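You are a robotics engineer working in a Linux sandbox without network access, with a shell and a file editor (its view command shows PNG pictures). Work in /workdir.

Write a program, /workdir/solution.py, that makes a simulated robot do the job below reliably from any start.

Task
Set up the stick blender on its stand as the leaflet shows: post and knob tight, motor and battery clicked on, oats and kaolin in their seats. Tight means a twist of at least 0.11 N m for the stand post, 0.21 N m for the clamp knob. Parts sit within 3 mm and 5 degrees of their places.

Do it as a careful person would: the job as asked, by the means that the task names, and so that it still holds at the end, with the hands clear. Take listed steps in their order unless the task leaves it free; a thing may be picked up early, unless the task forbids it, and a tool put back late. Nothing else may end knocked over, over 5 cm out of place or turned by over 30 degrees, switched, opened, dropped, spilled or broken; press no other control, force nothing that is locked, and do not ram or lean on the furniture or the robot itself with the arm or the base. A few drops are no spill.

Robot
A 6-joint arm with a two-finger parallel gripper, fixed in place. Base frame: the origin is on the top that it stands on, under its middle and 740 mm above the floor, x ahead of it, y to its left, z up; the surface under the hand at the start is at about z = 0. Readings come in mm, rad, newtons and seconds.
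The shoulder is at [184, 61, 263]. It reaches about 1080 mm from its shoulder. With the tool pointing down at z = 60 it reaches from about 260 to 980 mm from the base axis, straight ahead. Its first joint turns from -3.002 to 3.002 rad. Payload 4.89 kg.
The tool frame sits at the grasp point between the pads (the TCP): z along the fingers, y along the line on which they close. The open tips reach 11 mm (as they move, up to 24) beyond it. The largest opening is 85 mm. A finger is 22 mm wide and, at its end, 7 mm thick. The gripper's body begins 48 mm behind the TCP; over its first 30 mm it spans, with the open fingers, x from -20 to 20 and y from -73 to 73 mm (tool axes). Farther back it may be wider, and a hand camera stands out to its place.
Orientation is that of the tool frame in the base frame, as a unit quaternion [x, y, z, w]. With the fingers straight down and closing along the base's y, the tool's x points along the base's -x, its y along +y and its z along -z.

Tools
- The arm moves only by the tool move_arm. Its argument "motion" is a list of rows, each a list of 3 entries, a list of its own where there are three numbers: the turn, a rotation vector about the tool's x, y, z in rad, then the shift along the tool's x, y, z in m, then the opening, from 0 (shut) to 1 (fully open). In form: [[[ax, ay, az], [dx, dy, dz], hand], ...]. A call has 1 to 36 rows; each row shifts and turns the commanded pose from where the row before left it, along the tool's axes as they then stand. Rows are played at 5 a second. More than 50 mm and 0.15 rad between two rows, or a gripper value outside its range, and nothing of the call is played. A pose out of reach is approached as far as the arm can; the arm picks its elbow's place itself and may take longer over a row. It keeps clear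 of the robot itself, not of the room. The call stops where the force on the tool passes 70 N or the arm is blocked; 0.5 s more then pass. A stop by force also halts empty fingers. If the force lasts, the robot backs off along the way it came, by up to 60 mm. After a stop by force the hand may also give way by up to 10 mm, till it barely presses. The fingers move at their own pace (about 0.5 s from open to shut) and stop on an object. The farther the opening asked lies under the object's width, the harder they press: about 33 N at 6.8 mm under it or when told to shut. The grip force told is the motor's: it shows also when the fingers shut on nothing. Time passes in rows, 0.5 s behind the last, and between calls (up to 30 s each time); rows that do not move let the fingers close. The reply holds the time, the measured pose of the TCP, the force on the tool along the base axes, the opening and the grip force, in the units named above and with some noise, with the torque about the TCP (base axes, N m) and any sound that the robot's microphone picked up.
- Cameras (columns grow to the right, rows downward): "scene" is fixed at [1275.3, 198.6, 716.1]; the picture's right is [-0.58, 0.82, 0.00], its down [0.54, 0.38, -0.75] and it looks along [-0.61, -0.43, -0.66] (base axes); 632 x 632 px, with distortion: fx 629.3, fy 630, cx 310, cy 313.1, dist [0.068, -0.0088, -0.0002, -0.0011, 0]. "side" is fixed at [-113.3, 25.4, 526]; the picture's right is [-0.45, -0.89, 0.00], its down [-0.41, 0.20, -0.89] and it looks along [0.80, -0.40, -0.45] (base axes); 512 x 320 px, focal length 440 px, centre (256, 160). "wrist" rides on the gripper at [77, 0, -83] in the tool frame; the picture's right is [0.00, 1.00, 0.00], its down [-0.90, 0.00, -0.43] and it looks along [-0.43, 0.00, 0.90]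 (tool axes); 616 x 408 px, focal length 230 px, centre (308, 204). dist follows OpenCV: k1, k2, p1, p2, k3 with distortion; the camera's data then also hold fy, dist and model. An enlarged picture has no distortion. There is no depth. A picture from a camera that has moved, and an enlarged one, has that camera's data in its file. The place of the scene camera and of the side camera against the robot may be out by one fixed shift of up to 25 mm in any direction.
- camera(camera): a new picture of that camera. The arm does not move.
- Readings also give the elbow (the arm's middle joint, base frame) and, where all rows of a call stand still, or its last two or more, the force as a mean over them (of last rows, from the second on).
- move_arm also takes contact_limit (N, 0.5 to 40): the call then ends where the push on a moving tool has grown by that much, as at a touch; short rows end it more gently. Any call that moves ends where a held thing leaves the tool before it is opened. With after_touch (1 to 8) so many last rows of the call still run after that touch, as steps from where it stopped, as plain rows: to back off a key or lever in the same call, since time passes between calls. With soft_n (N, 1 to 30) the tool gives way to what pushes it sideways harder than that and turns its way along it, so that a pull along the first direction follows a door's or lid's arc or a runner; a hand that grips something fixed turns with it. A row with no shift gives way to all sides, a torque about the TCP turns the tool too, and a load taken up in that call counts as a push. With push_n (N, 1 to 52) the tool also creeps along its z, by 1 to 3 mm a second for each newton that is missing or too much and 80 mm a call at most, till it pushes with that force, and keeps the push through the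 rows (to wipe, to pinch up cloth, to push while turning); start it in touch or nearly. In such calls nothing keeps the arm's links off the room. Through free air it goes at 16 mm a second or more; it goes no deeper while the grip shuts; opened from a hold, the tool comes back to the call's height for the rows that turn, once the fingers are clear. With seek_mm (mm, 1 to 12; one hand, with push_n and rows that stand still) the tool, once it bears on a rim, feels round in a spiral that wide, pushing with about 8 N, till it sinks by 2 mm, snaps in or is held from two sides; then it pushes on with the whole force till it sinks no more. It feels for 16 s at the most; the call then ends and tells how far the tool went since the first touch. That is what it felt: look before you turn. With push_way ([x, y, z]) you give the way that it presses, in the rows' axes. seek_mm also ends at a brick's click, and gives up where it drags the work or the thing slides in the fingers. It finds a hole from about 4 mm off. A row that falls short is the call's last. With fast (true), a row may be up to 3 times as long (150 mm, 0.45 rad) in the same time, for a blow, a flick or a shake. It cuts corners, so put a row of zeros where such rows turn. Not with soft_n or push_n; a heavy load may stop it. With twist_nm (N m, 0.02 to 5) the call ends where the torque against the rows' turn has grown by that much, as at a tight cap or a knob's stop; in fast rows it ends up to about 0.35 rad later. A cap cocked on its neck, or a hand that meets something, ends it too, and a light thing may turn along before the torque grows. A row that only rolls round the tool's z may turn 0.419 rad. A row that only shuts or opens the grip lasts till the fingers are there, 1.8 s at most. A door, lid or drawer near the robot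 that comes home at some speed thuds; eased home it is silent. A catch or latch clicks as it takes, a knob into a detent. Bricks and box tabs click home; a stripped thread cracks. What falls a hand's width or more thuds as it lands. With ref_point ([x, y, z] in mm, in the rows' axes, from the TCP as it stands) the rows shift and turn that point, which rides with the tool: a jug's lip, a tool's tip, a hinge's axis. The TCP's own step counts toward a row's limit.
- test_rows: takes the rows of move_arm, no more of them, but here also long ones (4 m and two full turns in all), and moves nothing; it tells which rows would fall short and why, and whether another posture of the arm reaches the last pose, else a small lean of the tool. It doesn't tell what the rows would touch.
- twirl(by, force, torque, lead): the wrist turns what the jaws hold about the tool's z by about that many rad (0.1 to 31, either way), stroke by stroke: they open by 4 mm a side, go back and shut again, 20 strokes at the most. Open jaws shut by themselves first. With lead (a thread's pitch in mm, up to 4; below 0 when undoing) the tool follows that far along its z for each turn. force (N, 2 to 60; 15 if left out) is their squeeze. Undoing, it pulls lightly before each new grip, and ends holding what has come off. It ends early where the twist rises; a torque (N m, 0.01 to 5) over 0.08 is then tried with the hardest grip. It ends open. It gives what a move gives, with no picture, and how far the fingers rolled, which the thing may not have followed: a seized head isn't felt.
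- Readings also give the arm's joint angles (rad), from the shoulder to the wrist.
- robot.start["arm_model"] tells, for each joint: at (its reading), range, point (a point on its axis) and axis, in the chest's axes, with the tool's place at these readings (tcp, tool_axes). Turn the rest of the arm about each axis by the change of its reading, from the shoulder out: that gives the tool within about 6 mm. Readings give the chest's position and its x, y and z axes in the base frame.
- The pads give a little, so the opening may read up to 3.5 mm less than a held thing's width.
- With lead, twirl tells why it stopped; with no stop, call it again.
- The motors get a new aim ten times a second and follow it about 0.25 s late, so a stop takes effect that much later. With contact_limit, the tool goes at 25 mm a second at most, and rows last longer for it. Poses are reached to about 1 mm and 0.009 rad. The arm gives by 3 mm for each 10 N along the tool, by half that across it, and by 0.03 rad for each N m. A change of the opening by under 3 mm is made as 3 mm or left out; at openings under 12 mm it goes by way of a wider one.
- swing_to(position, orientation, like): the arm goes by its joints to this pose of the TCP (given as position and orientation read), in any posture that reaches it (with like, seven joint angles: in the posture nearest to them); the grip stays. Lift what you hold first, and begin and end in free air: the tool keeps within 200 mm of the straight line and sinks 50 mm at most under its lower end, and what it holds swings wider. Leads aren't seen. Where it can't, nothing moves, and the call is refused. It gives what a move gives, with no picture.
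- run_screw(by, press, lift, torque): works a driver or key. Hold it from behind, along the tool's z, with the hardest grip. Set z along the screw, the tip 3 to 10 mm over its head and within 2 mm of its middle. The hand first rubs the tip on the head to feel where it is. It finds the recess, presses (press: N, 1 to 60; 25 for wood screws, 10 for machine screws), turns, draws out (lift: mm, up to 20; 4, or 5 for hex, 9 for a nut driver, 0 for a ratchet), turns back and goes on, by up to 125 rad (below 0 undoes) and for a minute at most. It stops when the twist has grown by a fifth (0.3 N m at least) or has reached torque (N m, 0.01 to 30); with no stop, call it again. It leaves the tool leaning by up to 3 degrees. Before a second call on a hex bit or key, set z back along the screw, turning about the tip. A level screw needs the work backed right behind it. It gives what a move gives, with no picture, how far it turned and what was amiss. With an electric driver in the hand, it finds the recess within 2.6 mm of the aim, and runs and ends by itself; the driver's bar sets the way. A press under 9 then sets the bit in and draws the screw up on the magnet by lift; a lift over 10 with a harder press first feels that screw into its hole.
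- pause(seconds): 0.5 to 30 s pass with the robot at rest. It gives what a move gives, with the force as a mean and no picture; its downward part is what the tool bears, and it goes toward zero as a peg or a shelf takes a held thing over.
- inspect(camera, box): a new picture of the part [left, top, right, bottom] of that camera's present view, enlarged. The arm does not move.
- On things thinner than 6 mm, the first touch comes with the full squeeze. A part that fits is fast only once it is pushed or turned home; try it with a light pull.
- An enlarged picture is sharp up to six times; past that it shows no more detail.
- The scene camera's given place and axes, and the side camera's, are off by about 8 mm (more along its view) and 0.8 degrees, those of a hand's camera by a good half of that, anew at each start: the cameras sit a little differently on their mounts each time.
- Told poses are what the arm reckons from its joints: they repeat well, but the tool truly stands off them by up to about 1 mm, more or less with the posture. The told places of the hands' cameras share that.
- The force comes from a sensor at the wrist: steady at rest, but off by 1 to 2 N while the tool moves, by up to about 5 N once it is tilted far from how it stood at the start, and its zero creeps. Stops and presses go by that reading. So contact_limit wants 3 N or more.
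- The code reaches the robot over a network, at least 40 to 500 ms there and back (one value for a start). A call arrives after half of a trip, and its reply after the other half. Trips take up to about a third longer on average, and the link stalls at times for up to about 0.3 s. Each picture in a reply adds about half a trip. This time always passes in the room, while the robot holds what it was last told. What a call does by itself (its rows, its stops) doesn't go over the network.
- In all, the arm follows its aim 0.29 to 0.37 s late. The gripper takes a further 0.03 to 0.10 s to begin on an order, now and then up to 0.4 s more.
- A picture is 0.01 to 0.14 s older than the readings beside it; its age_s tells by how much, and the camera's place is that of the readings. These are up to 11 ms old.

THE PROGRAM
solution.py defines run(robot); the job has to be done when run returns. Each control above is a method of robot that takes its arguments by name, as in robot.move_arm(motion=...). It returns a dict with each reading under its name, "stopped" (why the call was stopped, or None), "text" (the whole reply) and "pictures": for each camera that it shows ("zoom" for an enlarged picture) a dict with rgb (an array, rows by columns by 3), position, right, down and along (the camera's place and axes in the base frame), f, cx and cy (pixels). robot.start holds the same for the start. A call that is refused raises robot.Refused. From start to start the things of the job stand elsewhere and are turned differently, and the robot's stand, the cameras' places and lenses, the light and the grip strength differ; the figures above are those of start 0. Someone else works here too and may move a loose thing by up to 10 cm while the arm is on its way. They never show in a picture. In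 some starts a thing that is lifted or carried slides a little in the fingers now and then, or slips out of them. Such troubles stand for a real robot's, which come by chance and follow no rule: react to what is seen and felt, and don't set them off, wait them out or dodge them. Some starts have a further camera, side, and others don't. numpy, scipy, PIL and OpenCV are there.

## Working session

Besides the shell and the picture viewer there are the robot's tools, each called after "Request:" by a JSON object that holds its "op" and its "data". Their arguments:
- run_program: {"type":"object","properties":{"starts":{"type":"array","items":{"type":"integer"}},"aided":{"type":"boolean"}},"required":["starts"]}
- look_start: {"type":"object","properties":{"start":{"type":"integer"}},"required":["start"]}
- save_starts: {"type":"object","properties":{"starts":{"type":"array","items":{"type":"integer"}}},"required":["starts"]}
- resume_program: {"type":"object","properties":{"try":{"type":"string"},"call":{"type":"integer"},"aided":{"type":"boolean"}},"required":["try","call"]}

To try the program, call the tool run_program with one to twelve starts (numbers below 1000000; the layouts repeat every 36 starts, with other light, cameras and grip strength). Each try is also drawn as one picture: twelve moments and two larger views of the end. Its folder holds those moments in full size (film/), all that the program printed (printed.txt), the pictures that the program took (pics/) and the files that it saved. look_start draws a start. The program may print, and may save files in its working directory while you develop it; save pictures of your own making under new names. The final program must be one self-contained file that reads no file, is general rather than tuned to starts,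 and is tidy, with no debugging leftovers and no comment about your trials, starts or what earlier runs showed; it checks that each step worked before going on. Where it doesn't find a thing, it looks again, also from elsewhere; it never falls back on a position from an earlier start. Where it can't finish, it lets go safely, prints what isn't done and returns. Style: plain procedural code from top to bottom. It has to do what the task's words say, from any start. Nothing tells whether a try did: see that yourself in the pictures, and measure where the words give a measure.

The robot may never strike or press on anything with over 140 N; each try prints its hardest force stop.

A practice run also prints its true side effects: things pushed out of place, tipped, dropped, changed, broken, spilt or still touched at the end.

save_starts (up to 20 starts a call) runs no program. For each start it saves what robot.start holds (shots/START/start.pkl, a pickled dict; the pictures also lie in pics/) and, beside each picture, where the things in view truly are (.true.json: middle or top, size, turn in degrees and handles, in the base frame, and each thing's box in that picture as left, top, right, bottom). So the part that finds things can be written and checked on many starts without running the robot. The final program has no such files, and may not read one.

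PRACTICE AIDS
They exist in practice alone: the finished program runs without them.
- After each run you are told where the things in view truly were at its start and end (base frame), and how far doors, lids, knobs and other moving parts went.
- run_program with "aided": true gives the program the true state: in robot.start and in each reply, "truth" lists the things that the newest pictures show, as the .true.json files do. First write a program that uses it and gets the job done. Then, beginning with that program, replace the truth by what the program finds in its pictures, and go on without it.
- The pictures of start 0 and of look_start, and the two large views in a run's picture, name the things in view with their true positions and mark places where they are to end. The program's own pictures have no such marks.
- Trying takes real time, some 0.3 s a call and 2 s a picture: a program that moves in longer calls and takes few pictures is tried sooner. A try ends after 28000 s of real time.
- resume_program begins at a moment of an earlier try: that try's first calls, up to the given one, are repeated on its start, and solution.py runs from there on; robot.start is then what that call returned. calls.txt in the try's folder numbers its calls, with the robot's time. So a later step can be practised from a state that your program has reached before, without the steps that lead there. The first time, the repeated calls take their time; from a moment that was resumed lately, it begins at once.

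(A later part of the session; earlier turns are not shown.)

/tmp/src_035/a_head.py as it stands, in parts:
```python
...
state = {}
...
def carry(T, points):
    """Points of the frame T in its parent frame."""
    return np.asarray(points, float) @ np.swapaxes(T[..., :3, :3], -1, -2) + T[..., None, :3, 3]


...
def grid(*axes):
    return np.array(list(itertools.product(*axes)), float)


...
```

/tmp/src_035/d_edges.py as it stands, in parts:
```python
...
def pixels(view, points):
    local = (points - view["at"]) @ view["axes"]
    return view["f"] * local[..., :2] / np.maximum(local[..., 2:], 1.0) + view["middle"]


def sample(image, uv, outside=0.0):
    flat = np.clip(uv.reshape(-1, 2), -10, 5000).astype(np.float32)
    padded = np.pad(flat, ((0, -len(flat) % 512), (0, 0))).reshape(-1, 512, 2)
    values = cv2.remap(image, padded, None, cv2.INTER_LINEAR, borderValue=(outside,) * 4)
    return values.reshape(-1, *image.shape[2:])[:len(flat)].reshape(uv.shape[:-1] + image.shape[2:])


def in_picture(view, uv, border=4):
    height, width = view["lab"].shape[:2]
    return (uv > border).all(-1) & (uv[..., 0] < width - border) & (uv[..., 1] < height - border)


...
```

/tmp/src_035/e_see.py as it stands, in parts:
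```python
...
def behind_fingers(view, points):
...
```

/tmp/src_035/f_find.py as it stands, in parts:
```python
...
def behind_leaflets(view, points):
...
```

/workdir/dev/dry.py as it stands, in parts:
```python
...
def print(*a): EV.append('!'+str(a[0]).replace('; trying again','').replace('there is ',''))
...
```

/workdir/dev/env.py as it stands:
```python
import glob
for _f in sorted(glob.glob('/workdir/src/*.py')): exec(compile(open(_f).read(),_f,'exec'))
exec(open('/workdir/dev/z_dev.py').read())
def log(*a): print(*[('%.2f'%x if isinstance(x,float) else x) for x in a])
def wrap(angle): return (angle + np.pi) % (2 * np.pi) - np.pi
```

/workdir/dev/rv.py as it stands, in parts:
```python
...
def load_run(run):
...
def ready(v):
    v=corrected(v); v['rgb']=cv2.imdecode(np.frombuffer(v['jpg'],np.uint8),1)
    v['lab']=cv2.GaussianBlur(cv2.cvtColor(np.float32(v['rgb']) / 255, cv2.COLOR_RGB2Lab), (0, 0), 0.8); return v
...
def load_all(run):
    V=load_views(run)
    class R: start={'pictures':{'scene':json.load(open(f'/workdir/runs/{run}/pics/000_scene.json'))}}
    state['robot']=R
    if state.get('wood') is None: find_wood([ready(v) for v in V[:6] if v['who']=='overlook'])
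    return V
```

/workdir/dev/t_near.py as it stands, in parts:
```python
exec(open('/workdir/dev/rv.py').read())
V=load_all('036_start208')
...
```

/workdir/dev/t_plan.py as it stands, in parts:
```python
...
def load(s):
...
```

View /tmp/o.png

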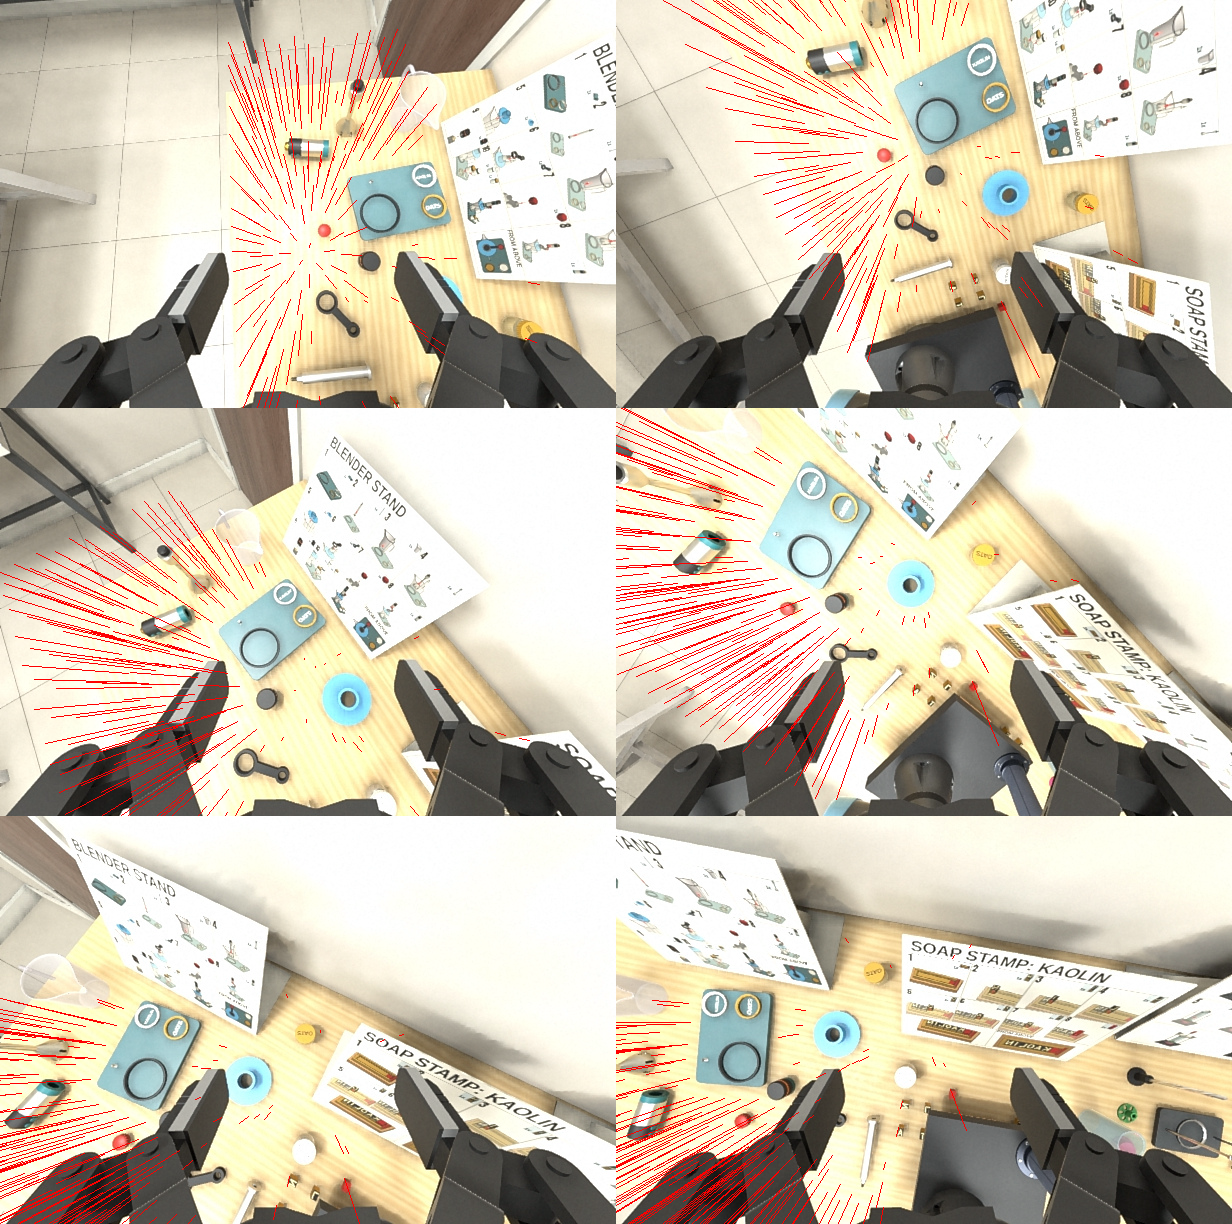

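```bash
cd /workdir; cat > dev/t_clip.py <<'EOF'
exec(open('/workdir/dev/rv.py').read())
rows=[]
for f in sorted(glob.glob('/workdir/runs/0[23]*_start*/views.pkl')):
    run=f.split('/')[-2]
    if run[:3]<'026' or not os.path.exists(f.replace('views','state')): continue
    try:
        load_run(run); V=[]
        with open(f,'rb') as h:
            for k in range(6): V.append(pickle.load(h))
        T,half=state['table']; sp=carry(T,grid(np.linspace(-1,1,30)*(half[0]-20),np.linspace(-1,1,90)*(half[1]-20),[0])); sp=sp[(sp[:,0]>300)&(sp[:,0]<1100)]
        px=[]
        for v in V:
            if v['who']!='overlook': continue
            v=ready(v); uv=pixels(v,sp); k=in_picture(v,uv)&~behind_fingers(v,sp)&~behind_leaflets(v,sp); px.append(sample(np.float32(v['rgb']),uv[k]))
        px=np.vstack(px); rows.append((round(float((px[:,0]>=250).mean()),2),round(float((px[:,1]>=250).mean()),2),run,np.median(px,0).astype(int).tolist(),len(state['clutter']),(2*half).round().tolist()))
    except Exception as e: print(run,e)
rows.sort(reverse=True); print(len(rows))
for r in rows[:14]+rows[-3:]: print(r)
print(sorted(sum(r[3])//3 for r in rows))
EOF
python3 dev/t_clip.py
```

```text
69
(0.68, 0.53, '036_start208', [253, 252, 200], 138, [746.0, 1697.0])
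(0.11, 0.02, '027_start25', [209, 191, 156], 0, [799.0, 1249.0])
(0.06, 0.0, '032_start190', [211, 172, 125], 0, [799.0, 1829.0])
(0.06, 0.0, '028_start112', [212, 182, 140], 0, [799.0, 1694.0])
(0.05, 0.0, '035_start202', [204, 175, 132], 0, [799.0, 1799.0])
(0.02, 0.0, '026_start152', [199, 176, 134], 0, [799.0, 1239.0])
(0.01, 0.0, '030_start186', [197, 167, 124], 0, [799.0, 1839.0])
(0.01, 0.0, '029_start186', [197, 167, 123], 0, [799.0, 1839.0])
(0.01, 0.0, '027_start26', [196, 167, 128], 0, [799.0, 1669.0])
(0.01, 0.0, '026_start145', [194, 159, 116], 0, [799.0, 1799.0])
(0.0, 0.0, '036_start218', [155, 144, 116], 0, [794.0, 1594.0])
(0.0, 0.0, '036_start217', [158, 146, 112], 0, [794.0, 1789.0])
(0.0, 0.0, '036_start216', [193, 159, 119], 0, [794.0, 1739.0])
(0.0, 0.0, '036_start213', [158, 147, 120], 0, [799.0, 1739.0])
(0.0, 0.0, '026_start155', [175, 158, 126], 0, [794.0, 1684.0])
(0.0, 0.0, '026_start149', [162, 138, 105], 0, [799.0, 1254.0])
(0.0, 0.0, '026_start115', [185, 160, 122], 0, [799.0, 1834.0])
[121, 123, 123, 123, 123, 125, 127, 128, 129, 130, 130, 130, 131, 132, 132, 134, 134, 134, 135, 135, 136, 136, 137, 138, 138, 141, 142, 142, 142, 142, 143, 143, 144, 144, 145, 146, 146, 147, 148, 151, 153, 153, 153, 153, 155, 156, 156, 156, 157, 157, 159, 159, 159, 162, 162, 162, 163, 165, 166, 167, 168, 169, 169, 169, 170, 176, 178, 185, 235]
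```

```bash
cd /workdir; wc -l src/*.py; cat src/f_find.py
```

```text
   225 src/a_head.py
   170 src/b_room.py
   201 src/c_move.py
   254 src/d_edges.py
   146 src/e_see.py
   442 src/f_find.py
   235 src/g_plan.py
   261 src/h_hand.py
   319 src/i_steps.py
  2253 total
# ---------------------------------------------------------------- finding things by their colours

def blanked(tones, view, balls):
    """The tones with no number where the picture shows these balls."""
    covered = np.zeros(tones.shape[:2], np.uint8)
    rim = unit(grid(*[(-1, 0, 1)] * 3))
    for ball in balls[(balls[:, :3] - view["at"]) @ view["axes"][:, 2] > balls[:, 3]]:
        outline = np.clip(pixels(view, ball[:3] + ball[3] * rim), -9000, 9000)
        cv2.fillConvexPoly(covered, cv2.convexHull(np.int32(outline)), 1)
    return np.where(covered[..., None] > 0, np.float32(np.nan), tones)


def plain_tones(view):
    """Brightness, redness and yellowness."""
    logs = np.log(cv2.GaussianBlur(np.float32(view["rgb"]), (0, 0), 0.7) + 6)
    return np.stack([logs.mean(2), logs[..., 0] - logs[..., 1], logs[..., 1] - logs[..., 2]], -1)


def work_spot():
    """The spot on the table that the scene camera is aimed at."""
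    scene = state["robot"].start["pictures"]["scene"]
    at, along = np.array(scene["position"]), np.array(scene["along"])
    return at - along * at[2] / along[2]


def find_wood(views):
    """Notes the tones of the table's wood, which is the yellower half of what lies round the work spot."""
    spots = work_spot() + grid(np.arange(-200, 201, 8), np.arange(-200, 201, 8), [0])
    tones = np.vstack([sample(plain_tones(view), pixels(view, spots), np.nan)[~behind_fingers(view, spots)]
                       for view in views])
    wood = np.median(tones[tones[:, 2] >= np.nanmedian(tones[:, 2])], 0)
    state["wood"] = np.median(tones[(np.abs(tones - wood) < (0.7, 0.05, 0.07)).all(1)], 0)


def tones_of(view):
    """The tones against the wood's, and the local contrast; not a number on the fingers."""
    tones = plain_tones(view) - state["wood"]
    wooden = (np.abs(tones[..., 1:]) < (0.05, 0.07)).all(-1)
    if wooden.mean() > 0.03:
        tones -= np.median(tones[wooden], 0)
    around = cv2.medianBlur(np.uint8(np.clip(128 + 80 * tones[..., 0], 0, 255)), 2 * int(view["f"] / 20) + 1)
    tones = np.dstack([tones, tones[..., 0] - (around - 128.0) / 80]).astype(np.float32)
    return blanked(tones, view, view["fingers"] + (0, 0, 0, 4))


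def likeness(tones, colour):
    """How much the tones are of this colour, from 0 to 1."""
    if colour == "odd":
        return 1 - likeness(tones, "wood") * np.exp(-(tones[..., 3] / 0.14) ** 2)
    if colour == "print":
        return np.minimum(np.abs(tones[..., 3]) / 0.2, 1)
    middle, spread = np.float32(COLOURS[colour])
    return np.exp(-0.5 * (((tones[..., :3] - middle) / spread) ** 4).sum(-1))


def behind_leaflets(view, points):
    covered = np.zeros(points.shape[:-1], bool)
    for T in state["leaflets"]:
        board = inverse(T @ LEAFLET_BOARD)
        eye, local = carry(board, [view["at"]])[0], points @ board[:3, :3].T + board[:3, 3]
        share = local[..., 2] / (local[..., 2] - eye[2] + 1e-9)
        crossing = local[..., :2] + share[..., None] * (eye[:2] - local[..., :2])
        covered |= (share > 0) & (share < 1) & (np.abs(crossing) < LEAFLET_HALF + 4).all(-1)
    return covered


def chart_of(views, low, high, step):
    """A map of the table between two corners, whose layers are filled in when they are asked for."""
    for view in views:
        if "tones" not in view:
            view["tones"] = tones_of(view)
    cells = np.stack(np.meshgrid(np.arange(low[0], high[0], step), np.arange(low[1], high[1], step)), -1)
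    return {"views": views, "cells": cells, "step": step, "layers": {}}


def layer(chart, height, colour):
    """For each cell, the share of the pictures that show this colour at this height over it; and their number."""
    height = 8 * round(height / 8)
    if (height, colour) not in chart["layers"]:
        points = np.dstack([chart["cells"], np.full(chart["cells"].shape[:2], height)])
        total, count = np.zeros(points.shape[:2], np.float32), np.zeros(points.shape[:2], np.uint8)
        for view in chart["views"]:
            shares = likeness(sample(view["tones"], pixels(view, points), np.nan), colour)
            seen = np.isfinite(shares) & ~behind_leaflets(view, points)
            total += np.where(seen, shares, 0)
            count += seen
        chart["layers"][height, colour] = total / (count + np.float32(0.3)), count
    return chart["layers"][height, colour]


def colour_spots(name, T):
    """Where a thing at the pose T shows which colour: x, y, z, colour and weight, which is below 0 for 'not'."""
    spots = []
    if name == "leaflet":
        for x in np.linspace(-195, 195, 9):
            spots += [(x, -16, 0, "wood", 0.05), (x, 4, 8, "wood", -0.05)]
            for z in (32, 96, 160, 224):
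                spots += [(x, z / np.tan(LEAFLET_SLOPE), z, colour, weight)
                          for colour, weight in (("white", 0.02), ("print", 0.03), ("wood", -0.02))]
        return spots + [(x, y, z, "wood", 0.05) for x in (-228, 228) for y, z in ((4, 0), (16, 32))]
    if upright(T):
        for middle, radius, height, colour, weight in TOP_COLOURS[name]:
            ring = radius * np.exp(2j * np.pi * np.arange(8 if radius else 1) / 8)
            points = carry(T, [(middle[0] + k.real, middle[1] + k.imag, height) for k in ring])
            spots += [(*point, colour, weight / len(ring)) for point in points]
        return spots
    outline, across = np.array(OUTLINES[name], float), unit(np.cross(UP, T[:3, 2]))
    for height, colour in SIDE_COLOURS[name]:
        middle = carry(T, [(0, 0, height)])[0]
        radius, share = np.interp(height, outline[:, 1], outline[:, 0]), 1 / len(SIDE_COLOURS[name])
        spots += [(*middle + radius / 2 * (side * across + UP), colour, share / 3) for side in (-1, 0, 1)]
        spots += [(*middle + side * (radius + 11) * across, colour, -share / 2.2) for side in (-1, 1)]
    for height, (_, colour) in ((-12, SIDE_COLOURS[name][0]), (HEIGHTS[name] + 12, SIDE_COLOURS[name][-1])):
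        spots.append((*carry(T, [(0, 0, height)])[0], colour, -0.1))
    return spots


def candidates(chart, name, rest, allowed, count, angles=None):
    """The poses of a thing resting on the table that its colours speak for most, each with its score."""
    spots = colour_spots(name, rest)
    if angles is None:
        angles = np.radians(np.arange(0, 360, 7.5)) if name in ("base", "holder") or not upright(rest) else np.zeros(1)
    rows, columns = allowed.shape
    pad = int(300 / chart["step"])
    layers = {}
    for _, _, z, colour, weight in spots:
        if (z, colour, weight > 0) not in layers:
            share, seen = layer(chart, z, colour)
            layers[z, colour, weight > 0] = np.pad(share + np.float32(0.6 * (weight < 0) * (seen == 0)), pad)
    best, best_angle = np.full(allowed.shape, -1.0), np.zeros(allowed.shape)
    for angle in angles:
        score = np.zeros(allowed.shape, np.float32)
        for x, y, z, colour, weight in spots:
            at = (x + 1j * y) * np.exp(1j * angle) / chart["step"]
            column, row = pad + round(at.real), pad + round(at.imag)
            score += np.float32(weight) * layers[z, colour, weight > 0][row:row + rows, column:column + columns]
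        best_angle[score > best] = angle
        best = np.maximum(best, score)
    best[~allowed] = -1
    found = []
    for _ in range(count):
        cell = np.unravel_index(best.argmax(), best.shape)
        if best[cell] > 0.12:
            found.append((best[cell], pose((*chart["cells"][cell], 0), (0, 0, best_angle[cell])) @ rest))
        best[np.linalg.norm(chart["cells"] - chart["cells"][cell], axis=2) < (400 if name == "leaflet" else 30)] = -1
    return found


def find_table(views):
    """Notes the table's top as a pose, with x across it, and half its size."""
    chart = chart_of(views, (-1300, -1300), (1300, 1300), 5.0)
    share, count = layer(chart, 0, "wood")
    wood = cv2.morphologyEx(np.uint8(share > 0.45), cv2.MORPH_OPEN, np.ones((3, 3)))
    labels, sizes = cv2.connectedComponentsWithStats(cv2.dilate(wood, np.ones((7, 7))))[1:3]
    wood[labels != 1 + sizes[1:, cv2.CC_STAT_AREA].argmax()] = 0
    rim = chart["cells"][(wood > 0) & (cv2.dilate(np.uint8((wood == 0) & (count > 0)), np.ones((3, 3))) > 0)]
    angles = np.radians(np.arange(0, 180, 0.25))
    counts = [np.bincount(np.int32((rim @ (np.cos(angle), np.sin(angle)) + 2000) / 2)) for angle in angles]
    edge = angles[np.argmax([np.convolve(count, np.ones(4)).max() for count in counts])]
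    frame = min(spin([edge, edge + np.pi / 2]), key=lambda T: np.std(chart["cells"][wood > 0] @ T[:2, 0]))
    local = chart["cells"][wood > 0] @ frame[:2, :2]
    low, high = np.percentile(local, (0.15, 99.85), axis=0)
    state["table"] = frame @ pose((*(low + high) / 2, 0)), (high - low) / 2 + 2


def inside_table(points):
    """How far these points lie within the table's edges."""
    T, half = state["table"]
    return (half - np.abs((points[..., :2] - T[:2, 3]) @ T[:2, :2])).min(-1)


def in_reach(points):
    off = points[..., :2] - SHOULDER[:2]
    return (np.linalg.norm(off, axis=-1) < 1200) & (np.abs(np.arctan2(off[..., 1], off[..., 0])) < 2.1)


def table_chart(views, step):
    T, half = state["table"]
    corners = carry(T, grid((-half[0], half[0]), (-half[1], half[1]), [0]))[:, :2]
    return chart_of(views, np.maximum(corners.min(0) - 60, (-600, -1300)), np.minimum(corners.max(0) + 60, 1300), step)


def leaflet_boxes(T):
    """Boxes round a leaflet's board, its prop and the sheet that they stand on."""
    return [box(T @ LEAFLET_BOARD @ pose((0, 0, -8)), (*(2 * LEAFLET_HALF + 10), 24)),
            box(T @ pose((0, 130, 72)), (270, 116, 144)),
            box(T @ pose((0, 95, 0)), (2 * LEAFLET_HALF[0], 190, 6))]


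def map_room(views):
    """Notes the table, the leaflets that stand along one side of it and the wall behind them."""
    state["leaflets"], state["fixtures"] = [], []
    find_table(views)
    table, half = state["table"]
    chart = table_chart(views, 8.0)
    search = grid(np.arange(-32, 33, 8), np.arange(-16, 17, 8), [0], [0], [0], (-0.05, 0, 0.05))
    back = np.sign(table[:3, 0] @ (table[:3, 3] - SHOULDER)) * table[:3, 0]
    angles = np.arctan2(back[1], back[0]) - np.pi / 2 + np.radians(np.arange(-15, 16, 5))
    allowed = (inside_table(chart["cells"]) > 20) & ((chart["cells"] - table[:2, 3]) @ back[:2] > 0)
    found = [T for score, T in candidates(chart, "leaflet", np.eye(4), allowed, 3, angles) if score > 0.6]
    state["leaflets"] = [fit("leaflet", T, views, T, (20, 20, 0, 0, 0, 0.1), search, blur=8.0)[0] for T in found]
    for T in state["leaflets"]:
        state["fixtures"] += leaflet_boxes(T)
    state["fixtures"].append(box(pose((half[0] + 96) * back + 500 * UP) @ table, (200, 6000, 3000)))


def find_clutter(views):
    """Notes what else stands on the table near the parts."""
    balls = np.vstack([part_balls(name, T) for name, T in state["poses"].items() if name != "base"]) + (0, 0, 0, 8)
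    chart = table_chart([dict(view, tones=blanked(view["tones"], view, balls)) for view in views], 5.0)
    state["clutter"] = []
    cells = np.dstack([chart["cells"], np.full(chart["cells"].shape[:2], 12.0)])
    solid = (inside_table(cells) > 25) & (distance(cells, room()) > 20)
    solid &= np.min([np.linalg.norm(cells - T[:3, 3], axis=2) for T in state["poses"].values()], 0) < 260
    tops = np.zeros(solid.shape)
    for height in (8, 24, 48, 80, 120, 160):
        share, seen = layer(chart, height, "odd")
        solid &= (share > 0.62) & (seen >= 2)
        tops[cv2.morphologyEx(np.uint8(solid), cv2.MORPH_OPEN, np.ones((2, 2))) > 0] = 1.3 * height + 16
    while tops.any():
        cell = np.unravel_index(tops.argmax(), tops.shape)
        group = (tops > 0) & (np.linalg.norm(cells - cells[cell], axis=2) < 36)
        middle, radius = cv2.minEnclosingCircle(np.float32(cells[group][:, :2]))
        state["clutter"].append((np.r_[middle, tops[cell] / 2], UP, radius + 6, tops[cell] / 2))
        tops[group] = 0


# ---------------------------------------------------------------- looking for the parts

def overlook(height=480.0):
    """Wide pictures of the table from high up, round the work spot."""
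    middle, views = bearing_of(work_spot()), []
    for side, tilt, away in ((0.5, 0.65, 470), (0.25, 0.2, 490), (0, 0.75, 500), (-0.25, 0.2, 490), (-0.5, 0.65, 470),
                             (-0.95, 0.45, 390)):
        short, roll = grid(np.arange(0, 0.9, 0.1), (np.pi, 3.0, 2.8, 2.6, -3.0, -2.8, -2.6)).T
        bearing = middle + side + short
        spots = SHOULDER * (1, 1, 0) + np.c_[away * np.cos(bearing), away * np.sin(bearing), height + 0 * bearing]
        goals = pose(spots) @ facing(bearing - short / 2, tilt, roll)
        usable = clearance(goals, tool_balls(FULL_OPENING), room()) > 15
        if usable.any() and travel(goals[usable.argmax()], rest=3, insist=False):
            views.append(look())
    return views


def go_to_see(name, T, away, others=(), toward=None, steep=0.8):
    """Takes the camera to about this far from a thing, with a free view and from another side than the other views.

    toward is the side to look from, steep the sine of the angle at which to look down.
    """
    points = corners_of(name, T)
    middle = (points.min(0) + points.max(0)) / 2
    eighths = np.radians(np.arange(-135, 181, 45))
    swing, tilt, roll, more = grid(eighths, (0.0, 0.35, 0.7), eighths, (0, 90, 200)).T
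    keep = (tilt > 0) | (swing == 0)
    turns = facing(bearing_of(middle) + swing[keep], tilt[keep], roll[keep])
    goals = pose(middle) @ turns @ pose((20, 0, 83) - (away + more[keep, None]) * UP)
    goals = np.concatenate([[state["tool"]], goals])
    gaps = clearance(goals, loaded_balls(FULL_OPENING), room())
    gaps[0] = 50
    goals = goals[gaps > 20]
    eyes = carry(goals, [CAMERA_AT])[:, 0]
    rays = points[::7, None] + np.linspace(0.03, 0.9, 16)[:, None] * (eyes[:, None, None] - points[::7, None])
    covered = (distance(rays, near(room(without=(name, "base", "unknown")), points, 300)) < 0).any(2).mean(1)
    local = carry(inverse(goals), points)
    ahead = local[..., 2] - CAMERA_AT[2]
    aside = (np.abs(local[..., 1]) > np.where(local[..., 0] > 77 - 0.62 * ahead, 0.9, 0.36) * ahead) | (
        local[..., 0] > 77 + 0.22 * ahead) | (local[..., 0] < 77 - 1.1 * ahead)
    cost = 8 * covered + 8 * aside.mean(1) + np.abs(np.linalg.norm(eyes - middle, axis=1) - away) / 130
    cost += 0.4 * np.abs(joints_for(goals)[0] - joints_for(state["tool"])[0]).max(1) + 0.6 * (np.arange(len(goals)) > 0)
    cost += 4 * np.maximum(np.abs(unit(eyes - middle)[:, 2] - steep) - 0.2, 0)
    if toward is not None:
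        cost += 6 * (1 - unit((eyes - middle) * (1, 1, 0)) @ toward)
    for view in others:
        cost += 8 * np.maximum(0.55 - np.linalg.norm(unit(eyes - middle) - unit(view["at"] - middle), axis=1), 0)
    for best in np.argsort(cost)[:5]:
        if best == 0 or travel(goals[best], rest=3, insist=False):
            break
    open_wide()


def colour_score(name, T, view):
    """How well one picture bears out the colours of a part at the pose T."""
    spots = colour_spots(name, T)
    tones = sample(tones_of(view), pixels(view, np.array([spot[:3] for spot in spots])), np.nan)
    return sum(weight * np.nan_to_num(likeness(tone, colour), nan=0.4)
               for tone, (*_, colour, weight) in zip(tones, spots))


def on_table(name, T, views, leeway):
    """Fits a part that rests on the table, within leeway mm of the pose T."""
    middle = carry(T, [(0, 0, MIDDLES.get(name, 0))])[0]
    turns = name in ("jug", "holder", "base") or not upright(T)
    steps = np.linspace(-leeway, leeway, 9)
    search = grid(steps, steps, [0], [0], [0], np.linspace(-1, 1, 5) * leeway / 80 if turns else [0])
    spread = leeway, leeway, 0, 0, 0, turns * leeway / 60
    return fit(name, T, views, pose(middle), spread, search, blur=max(leeway / 4, 1.5))


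def overlap(name, T):
    """How deep the part at the pose T would stick in other things."""
    balls, (boxes, cylinders) = part_balls(name, T), room(without=(name, "unknown"))
    return (balls[:, 3] - distance(balls[:, :3], (boxes, cylinders[len(state["clutter"]):]))).max()


def best_near(name, T, view):
    """Fits the part at the guess T and in other poses that show much the same colours; the best pose and its share."""
    middle = pose(carry(T, [centre_of(name)])[0])
    guesses = [T]
    if name == "jug":
        steps = np.arange(-20, 21, 5)
        search = grid(steps, steps, [0], [0], [0], np.radians(np.arange(-30, 30, 7.5)))
        results = [fit(name, middle @ spin(turn) @ inverse(middle) @ T @ spin(roll), [view], middle,
                       (20, 20, 0, 0, 0, 0.5), search, blur=4.0)
                   for turn, roll in grid(np.radians(np.arange(0, 360, 60)), [0] if upright(T) else JUG_ROLLS)]
        guesses = [max(results, key=lambda result: result[1])[0]]
    elif not upright(T) and HEIGHTS[name] > 100:
        guesses = [middle @ spin(turn) @ inverse(middle) @ pose(shift * unit(T[:3, 2] * (1, 1, 0))) @ T
                   for turn in (0, np.pi) for shift in range(-60, 61, 20)]
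    return max((on_table(name, guess, [view], 12) for guess in guesses), key=lambda result: result[1])


def confirm(name, T):
    """Looks closely at a place where the part seems to be; gives how sure that is, and its pose."""
    long = not upright(T) and HEIGHTS[name] > 100
    go_to_see(name, T, 340)
    view = look(corners_of(name, T), 75 if name == "jug" or long else 35)
    T, share = best_near(name, T, view)
    if long:
        view = look(corners_of(name, T), 20)
        T, share = on_table(name, T, [view], 6)
    colours = colour_score(name, T, view)
    return min(share / (0.3 if name == "jug" else 0.42), colours / 0.3) - max(overlap(name, T) - 8, 0) / 15, T


def guesses_on(chart, name, fallen):
    """The poses on the chart where the part may be, each with its score, the likeliest first."""
    cells = np.dstack([chart["cells"], np.full(chart["cells"].shape[:2], 14.0)])
    allowed = (inside_table(cells) > 0) & in_reach(cells)
    others = [piece for other, T in state["poses"].items() if other not in (name, "base")
              for piece in cylinders_of(other, T)]
    allowed[allowed] = distance(cells[allowed], (room(without=(name, "unknown"))[0], others)) > 8
    rests = [np.eye(4)] + [lying(name) for _ in range(name in SIDE_COLOURS and (fallen or name in ("post", "motor")))]
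    found = [(score - np.clip(overlap(name, T) - 8, 0, 30) / 100, T) for rest in rests
             for score, T in candidates(chart, name, rest, allowed, 3)]
    return sorted(found, key=lambda guess: -guess[0])


def pick_out(name, chart, fallen):
    """Finds the part on the chart and notes its pose; True if it is there."""
    found, best = guesses_on(chart, name, fallen), (1.0, None)
    for score, T in found[:5]:
        if score > max(0.2, 0.45 * found[0][0]) and best[0] < 1.3:
            best = max(best, confirm(name, T), key=lambda result: result[0])
            if best[1] is None:
                closer = guesses_on(chart_of([look()], T[:2, 3] - 170, T[:2, 3] + 170, 3.0), name, fallen)
                best = max([best] + [confirm(name, T) for score, T in closer[:1] if score > 0.35],
                           key=lambda result: result[0])
    if best[1] is not None:
        state["poses"][name] = best[1]
    return best[1] is not None


def at_seat(name):
    """Looks for a part that may have come to rest on or just over its seat, and notes its pose; True if it is there."""
    seat, views = seat_of(name), []
    state["poses"][name] = raised(seat, 8)
    for _ in range(3):
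        go_to_see(name, seat, 280, views)
        views.append(look(corners_of(name, seat), 25))
    del state["poses"][name]
    steps, turns = np.linspace(-1, 1, 5), name in ("jug", "holder")
    pivot = seat @ pose(centre_of(name))
    search = grid(8 * steps, 8 * steps, np.arange(0, 21, 4),
                  0.16 * steps[::2], 0.16 * steps[::2], 0.15 * steps[::2] if turns else [0])
    T, share = max(fit(name, seat, views, pivot, (6, 6, 10, 0.08, 0.08, 0.15 * turns), search, blur=3.0),
                   fit(name, seat, views, pivot, (2, 2, 2, 0.015, 0.015, 0.06 * turns), blur=1.5),
                   key=lambda result: result[1])
    if share > (0.3 if name == "jug" else 0.42):
        state["poses"][name] = T
    return name in state["poses"]


def sweep(name):
    """Wide pictures from over each patch of the table round the work spot."""
    T, half = state["table"]
    spots = carry(T, grid((-half[0] / 2, half[0] / 2), np.arange(130 - half[1], half[1], (2 * half[1] - 261) / 5), [0]))
    views = []
    for spot in sorted(spots[in_reach(spots) & (np.linalg.norm(spots - work_spot(), axis=1) < 750)], key=bearing_of):
        go_to_see(name, pose(spot), 430, steep=1.1)
        views.append(look())
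    return views


def search_for(name):
    """Looks for a part that is not where it was: first round that place, then all over the table."""
    last = state["poses"].pop(name, None)
    state["unknown"] = True
    try:
        if last is not None:
            last, views = pose(last[:3, 3] * (1, 1, 0)), []
            if np.linalg.norm(last[:2, 3] - seat_of(name)[:2, 3]) < 45 and at_seat(name):
                return
            for _ in range(3):
                go_to_see(name, last, 430, views)
                views.append(look())
            if pick_out(name, chart_of(views, last[:2, 3] - 330, last[:2, 3] + 330, 3.0), True):
                return
        if pick_out(name, table_chart(sweep(name), 4.0), True) or pick_out(name, table_chart(overlook(420), 4.0), True):
            return
    finally:
        state["unknown"] = False
    raise Trouble(f"the {name} is not to be found")


def find_base(height):
    """Maps the room from this height and measures the base and the hand camera; gives the pictures, or None."""
    state["poses"].clear()
    views = overlook(height)
    find_wood(views)
    map_room(views)
    chart = table_chart(views, 4.0)
    for _, T in candidates(chart, "base", np.eye(4), inside_table(chart["cells"]) > 40, 1):
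        state["poses"]["base"] = on_table("base", T, views, 16)[0]
    return [corrected(view) for view in views] if state["leaflets"] and state["poses"] and measure_base() else None


def survey():
    """Finds the table, the leaflets, the base and all parts."""
    move(aloft(state["tool"], 430, 560))
    views = find_base(480) or find_base(420) or find_base(540)
    if not views:
        raise Trouble("the base or its leaflet is not to be found")
    map_room(views)
    chart = table_chart(views, 4.0)
    missing = [name for name in ("lid", "jug", "knob", "oats", "kaolin", "motor", "holder", "battery", "shaft", "post")
               if not pick_out(name, chart, False)]
    for name in missing:
        search_for(name)
    find_clutter(views)
    state["unknown"] = False
```

```bash
cd /workdir; cat dev/rv.py; cat dev/t_near.py; cat dev/t_clip.py; cat dev/build.sh
```

```text
exec(open('/workdir/dev/env.py').read())
import json,os
def load_run(run):
    d=f'/workdir/runs/{run}/'
    st=pickle.load(open(d+'state.pkl','rb')); state.clear(); state.update(st); state['reply']={'time_s':0,'grip_width':30}; state['held']=None; state['unknown']=False; state['told_shift']=np.r_[state['told_shift'],0,0,0][:6]
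    times={int(l.split()[0]):float(l.split()[1]) for l in open(d+'calls.txt') if l[0].isdigit()}
    P=[]
    for f in sorted(glob.glob(d+'pics/*.json')):
        n=int(os.path.basename(f).split('_')[0])
        if n and 'true' not in f: P.append((times.get(n,0),f))
    return sorted(P)
def load_view(f,width=30):
    p=json.load(open(f)); p['rgb']=cv2.imread(f[:-5]+'.png')[:,:,::-1].copy()
    view=as_view(p); turned=view['axes']@CAMERA_AXES.T
    view["tool"] = pose(view["at"] - state["told_shift"] - turned @ CAMERA_AT, Rotation.from_matrix(turned).as_rotvec())
    balls = tool_balls(width); balls = balls[(balls[:, 2] > -80) & (balls[:, 0] < 30)]
    view["fingers"] = np.c_[carry(view["tool"], balls[:, :3]), balls[:, 3]]; view['held']=None
    return corrected(view)
def load_views(run):
    load_run(run); V=[]
    with open(f'/workdir/runs/{run}/views.pkl','rb') as f:
        while True:
            try: V.append(pickle.load(f))
            except EOFError: return V
def ready(v):
    v=corrected(v); v['rgb']=cv2.imdecode(np.frombuffer(v['jpg'],np.uint8),1)
    v['lab']=cv2.GaussianBlur(cv2.cvtColor(np.float32(v['rgb']) / 255, cv2.COLOR_RGB2Lab), (0, 0), 0.8); return v
def truth_pose(n,t):
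    inv={v:k for k,v in SH.items()}; T=tpose({'name':inv[n],'centre':t[:3],'yaw':t[3],'tilt':t[4]})
    if t[4]<45: T[2,3]=t[2]-{'base':15,'holder':7}.get(n,HEIGHTS[n]/2)
    return T
def load_all(run):
    V=load_views(run)
    class R: start={'pictures':{'scene':json.load(open(f'/workdir/runs/{run}/pics/000_scene.json'))}}
    state['robot']=R
    if state.get('wood') is None: find_wood([ready(v) for v in V[:6] if v['who']=='overlook'])
    return V
exec(open('/workdir/dev/rv.py').read())
V=load_all('036_start208')
print('clutter',[(*map(int,c[0][:2]),round(c[2]),round(2*c[3])) for c in state['clutter']])
print('spare at seat',spare_at_seat('post'))
C=state['clutter']
for cl in (C,[c for c in C if c[3]<30]):
    state['clutter']=cl
    print('seat',spare_at_seat('post'),[plan_halt('post',s,False) is not None for s in SPARES[:2]],[plan_halt('post',s,True) is not None for s in SPARES[:2]])
state['clutter']=C
views=[ready(v) for v in V if v['who']=='overlook']
print(len(views))
ims=[]
for v in views:
    im=v['rgb'].copy()
    for c in C:
        a,b=pixels(v,np.array([c[0]*(1,1,0),c[0]*(1,1,2)])).astype(int); cv2.line(im,tuple(map(int,a)),tuple(map(int,b)),(255,0,0),1)
    ims.append(im)
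cv2.imwrite('/tmp/o.png',np.vstack([np.hstack(ims[k:k+2]) for k in(0,2,4)])[:,:,::-1])
exec(open('/workdir/dev/rv.py').read())
rows=[]
for f in sorted(glob.glob('/workdir/runs/0[23]*_start*/views.pkl')):
    run=f.split('/')[-2]
    if run[:3]<'026' or not os.path.exists(f.replace('views','state')): continue
    try:
        load_run(run); V=[]
        with open(f,'rb') as h:
            for k in range(6): V.append(pickle.load(h))
        T,half=state['table']; sp=carry(T,grid(np.linspace(-1,1,30)*(half[0]-20),np.linspace(-1,1,90)*(half[1]-20),[0])); sp=sp[(sp[:,0]>300)&(sp[:,0]<1100)]
        px=[]
        for v in V:
            if v['who']!='overlook': continue
            v=ready(v); uv=pixels(v,sp); k=in_picture(v,uv)&~behind_fingers(v,sp)&~behind_leaflets(v,sp); px.append(sample(np.float32(v['rgb']),uv[k]))
        px=np.vstack(px); rows.append((round(float((px[:,0]>=250).mean()),2),round(float((px[:,1]>=250).mean()),2),run,np.median(px,0).astype(int).tolist(),len(state['clutter']),(2*half).round().tolist()))
    except Exception as e: print(run,e)
rows.sort(reverse=True); print(len(rows))
for r in rows[:14]+rows[-3:]: print(r)
print(sorted(sum(r[3])//3 for r in rows))
#!/bin/bash
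cd /workdir; cat src/*.py "${@/#/dev/}" > solution.py; python3 -m py_compile solution.py
```

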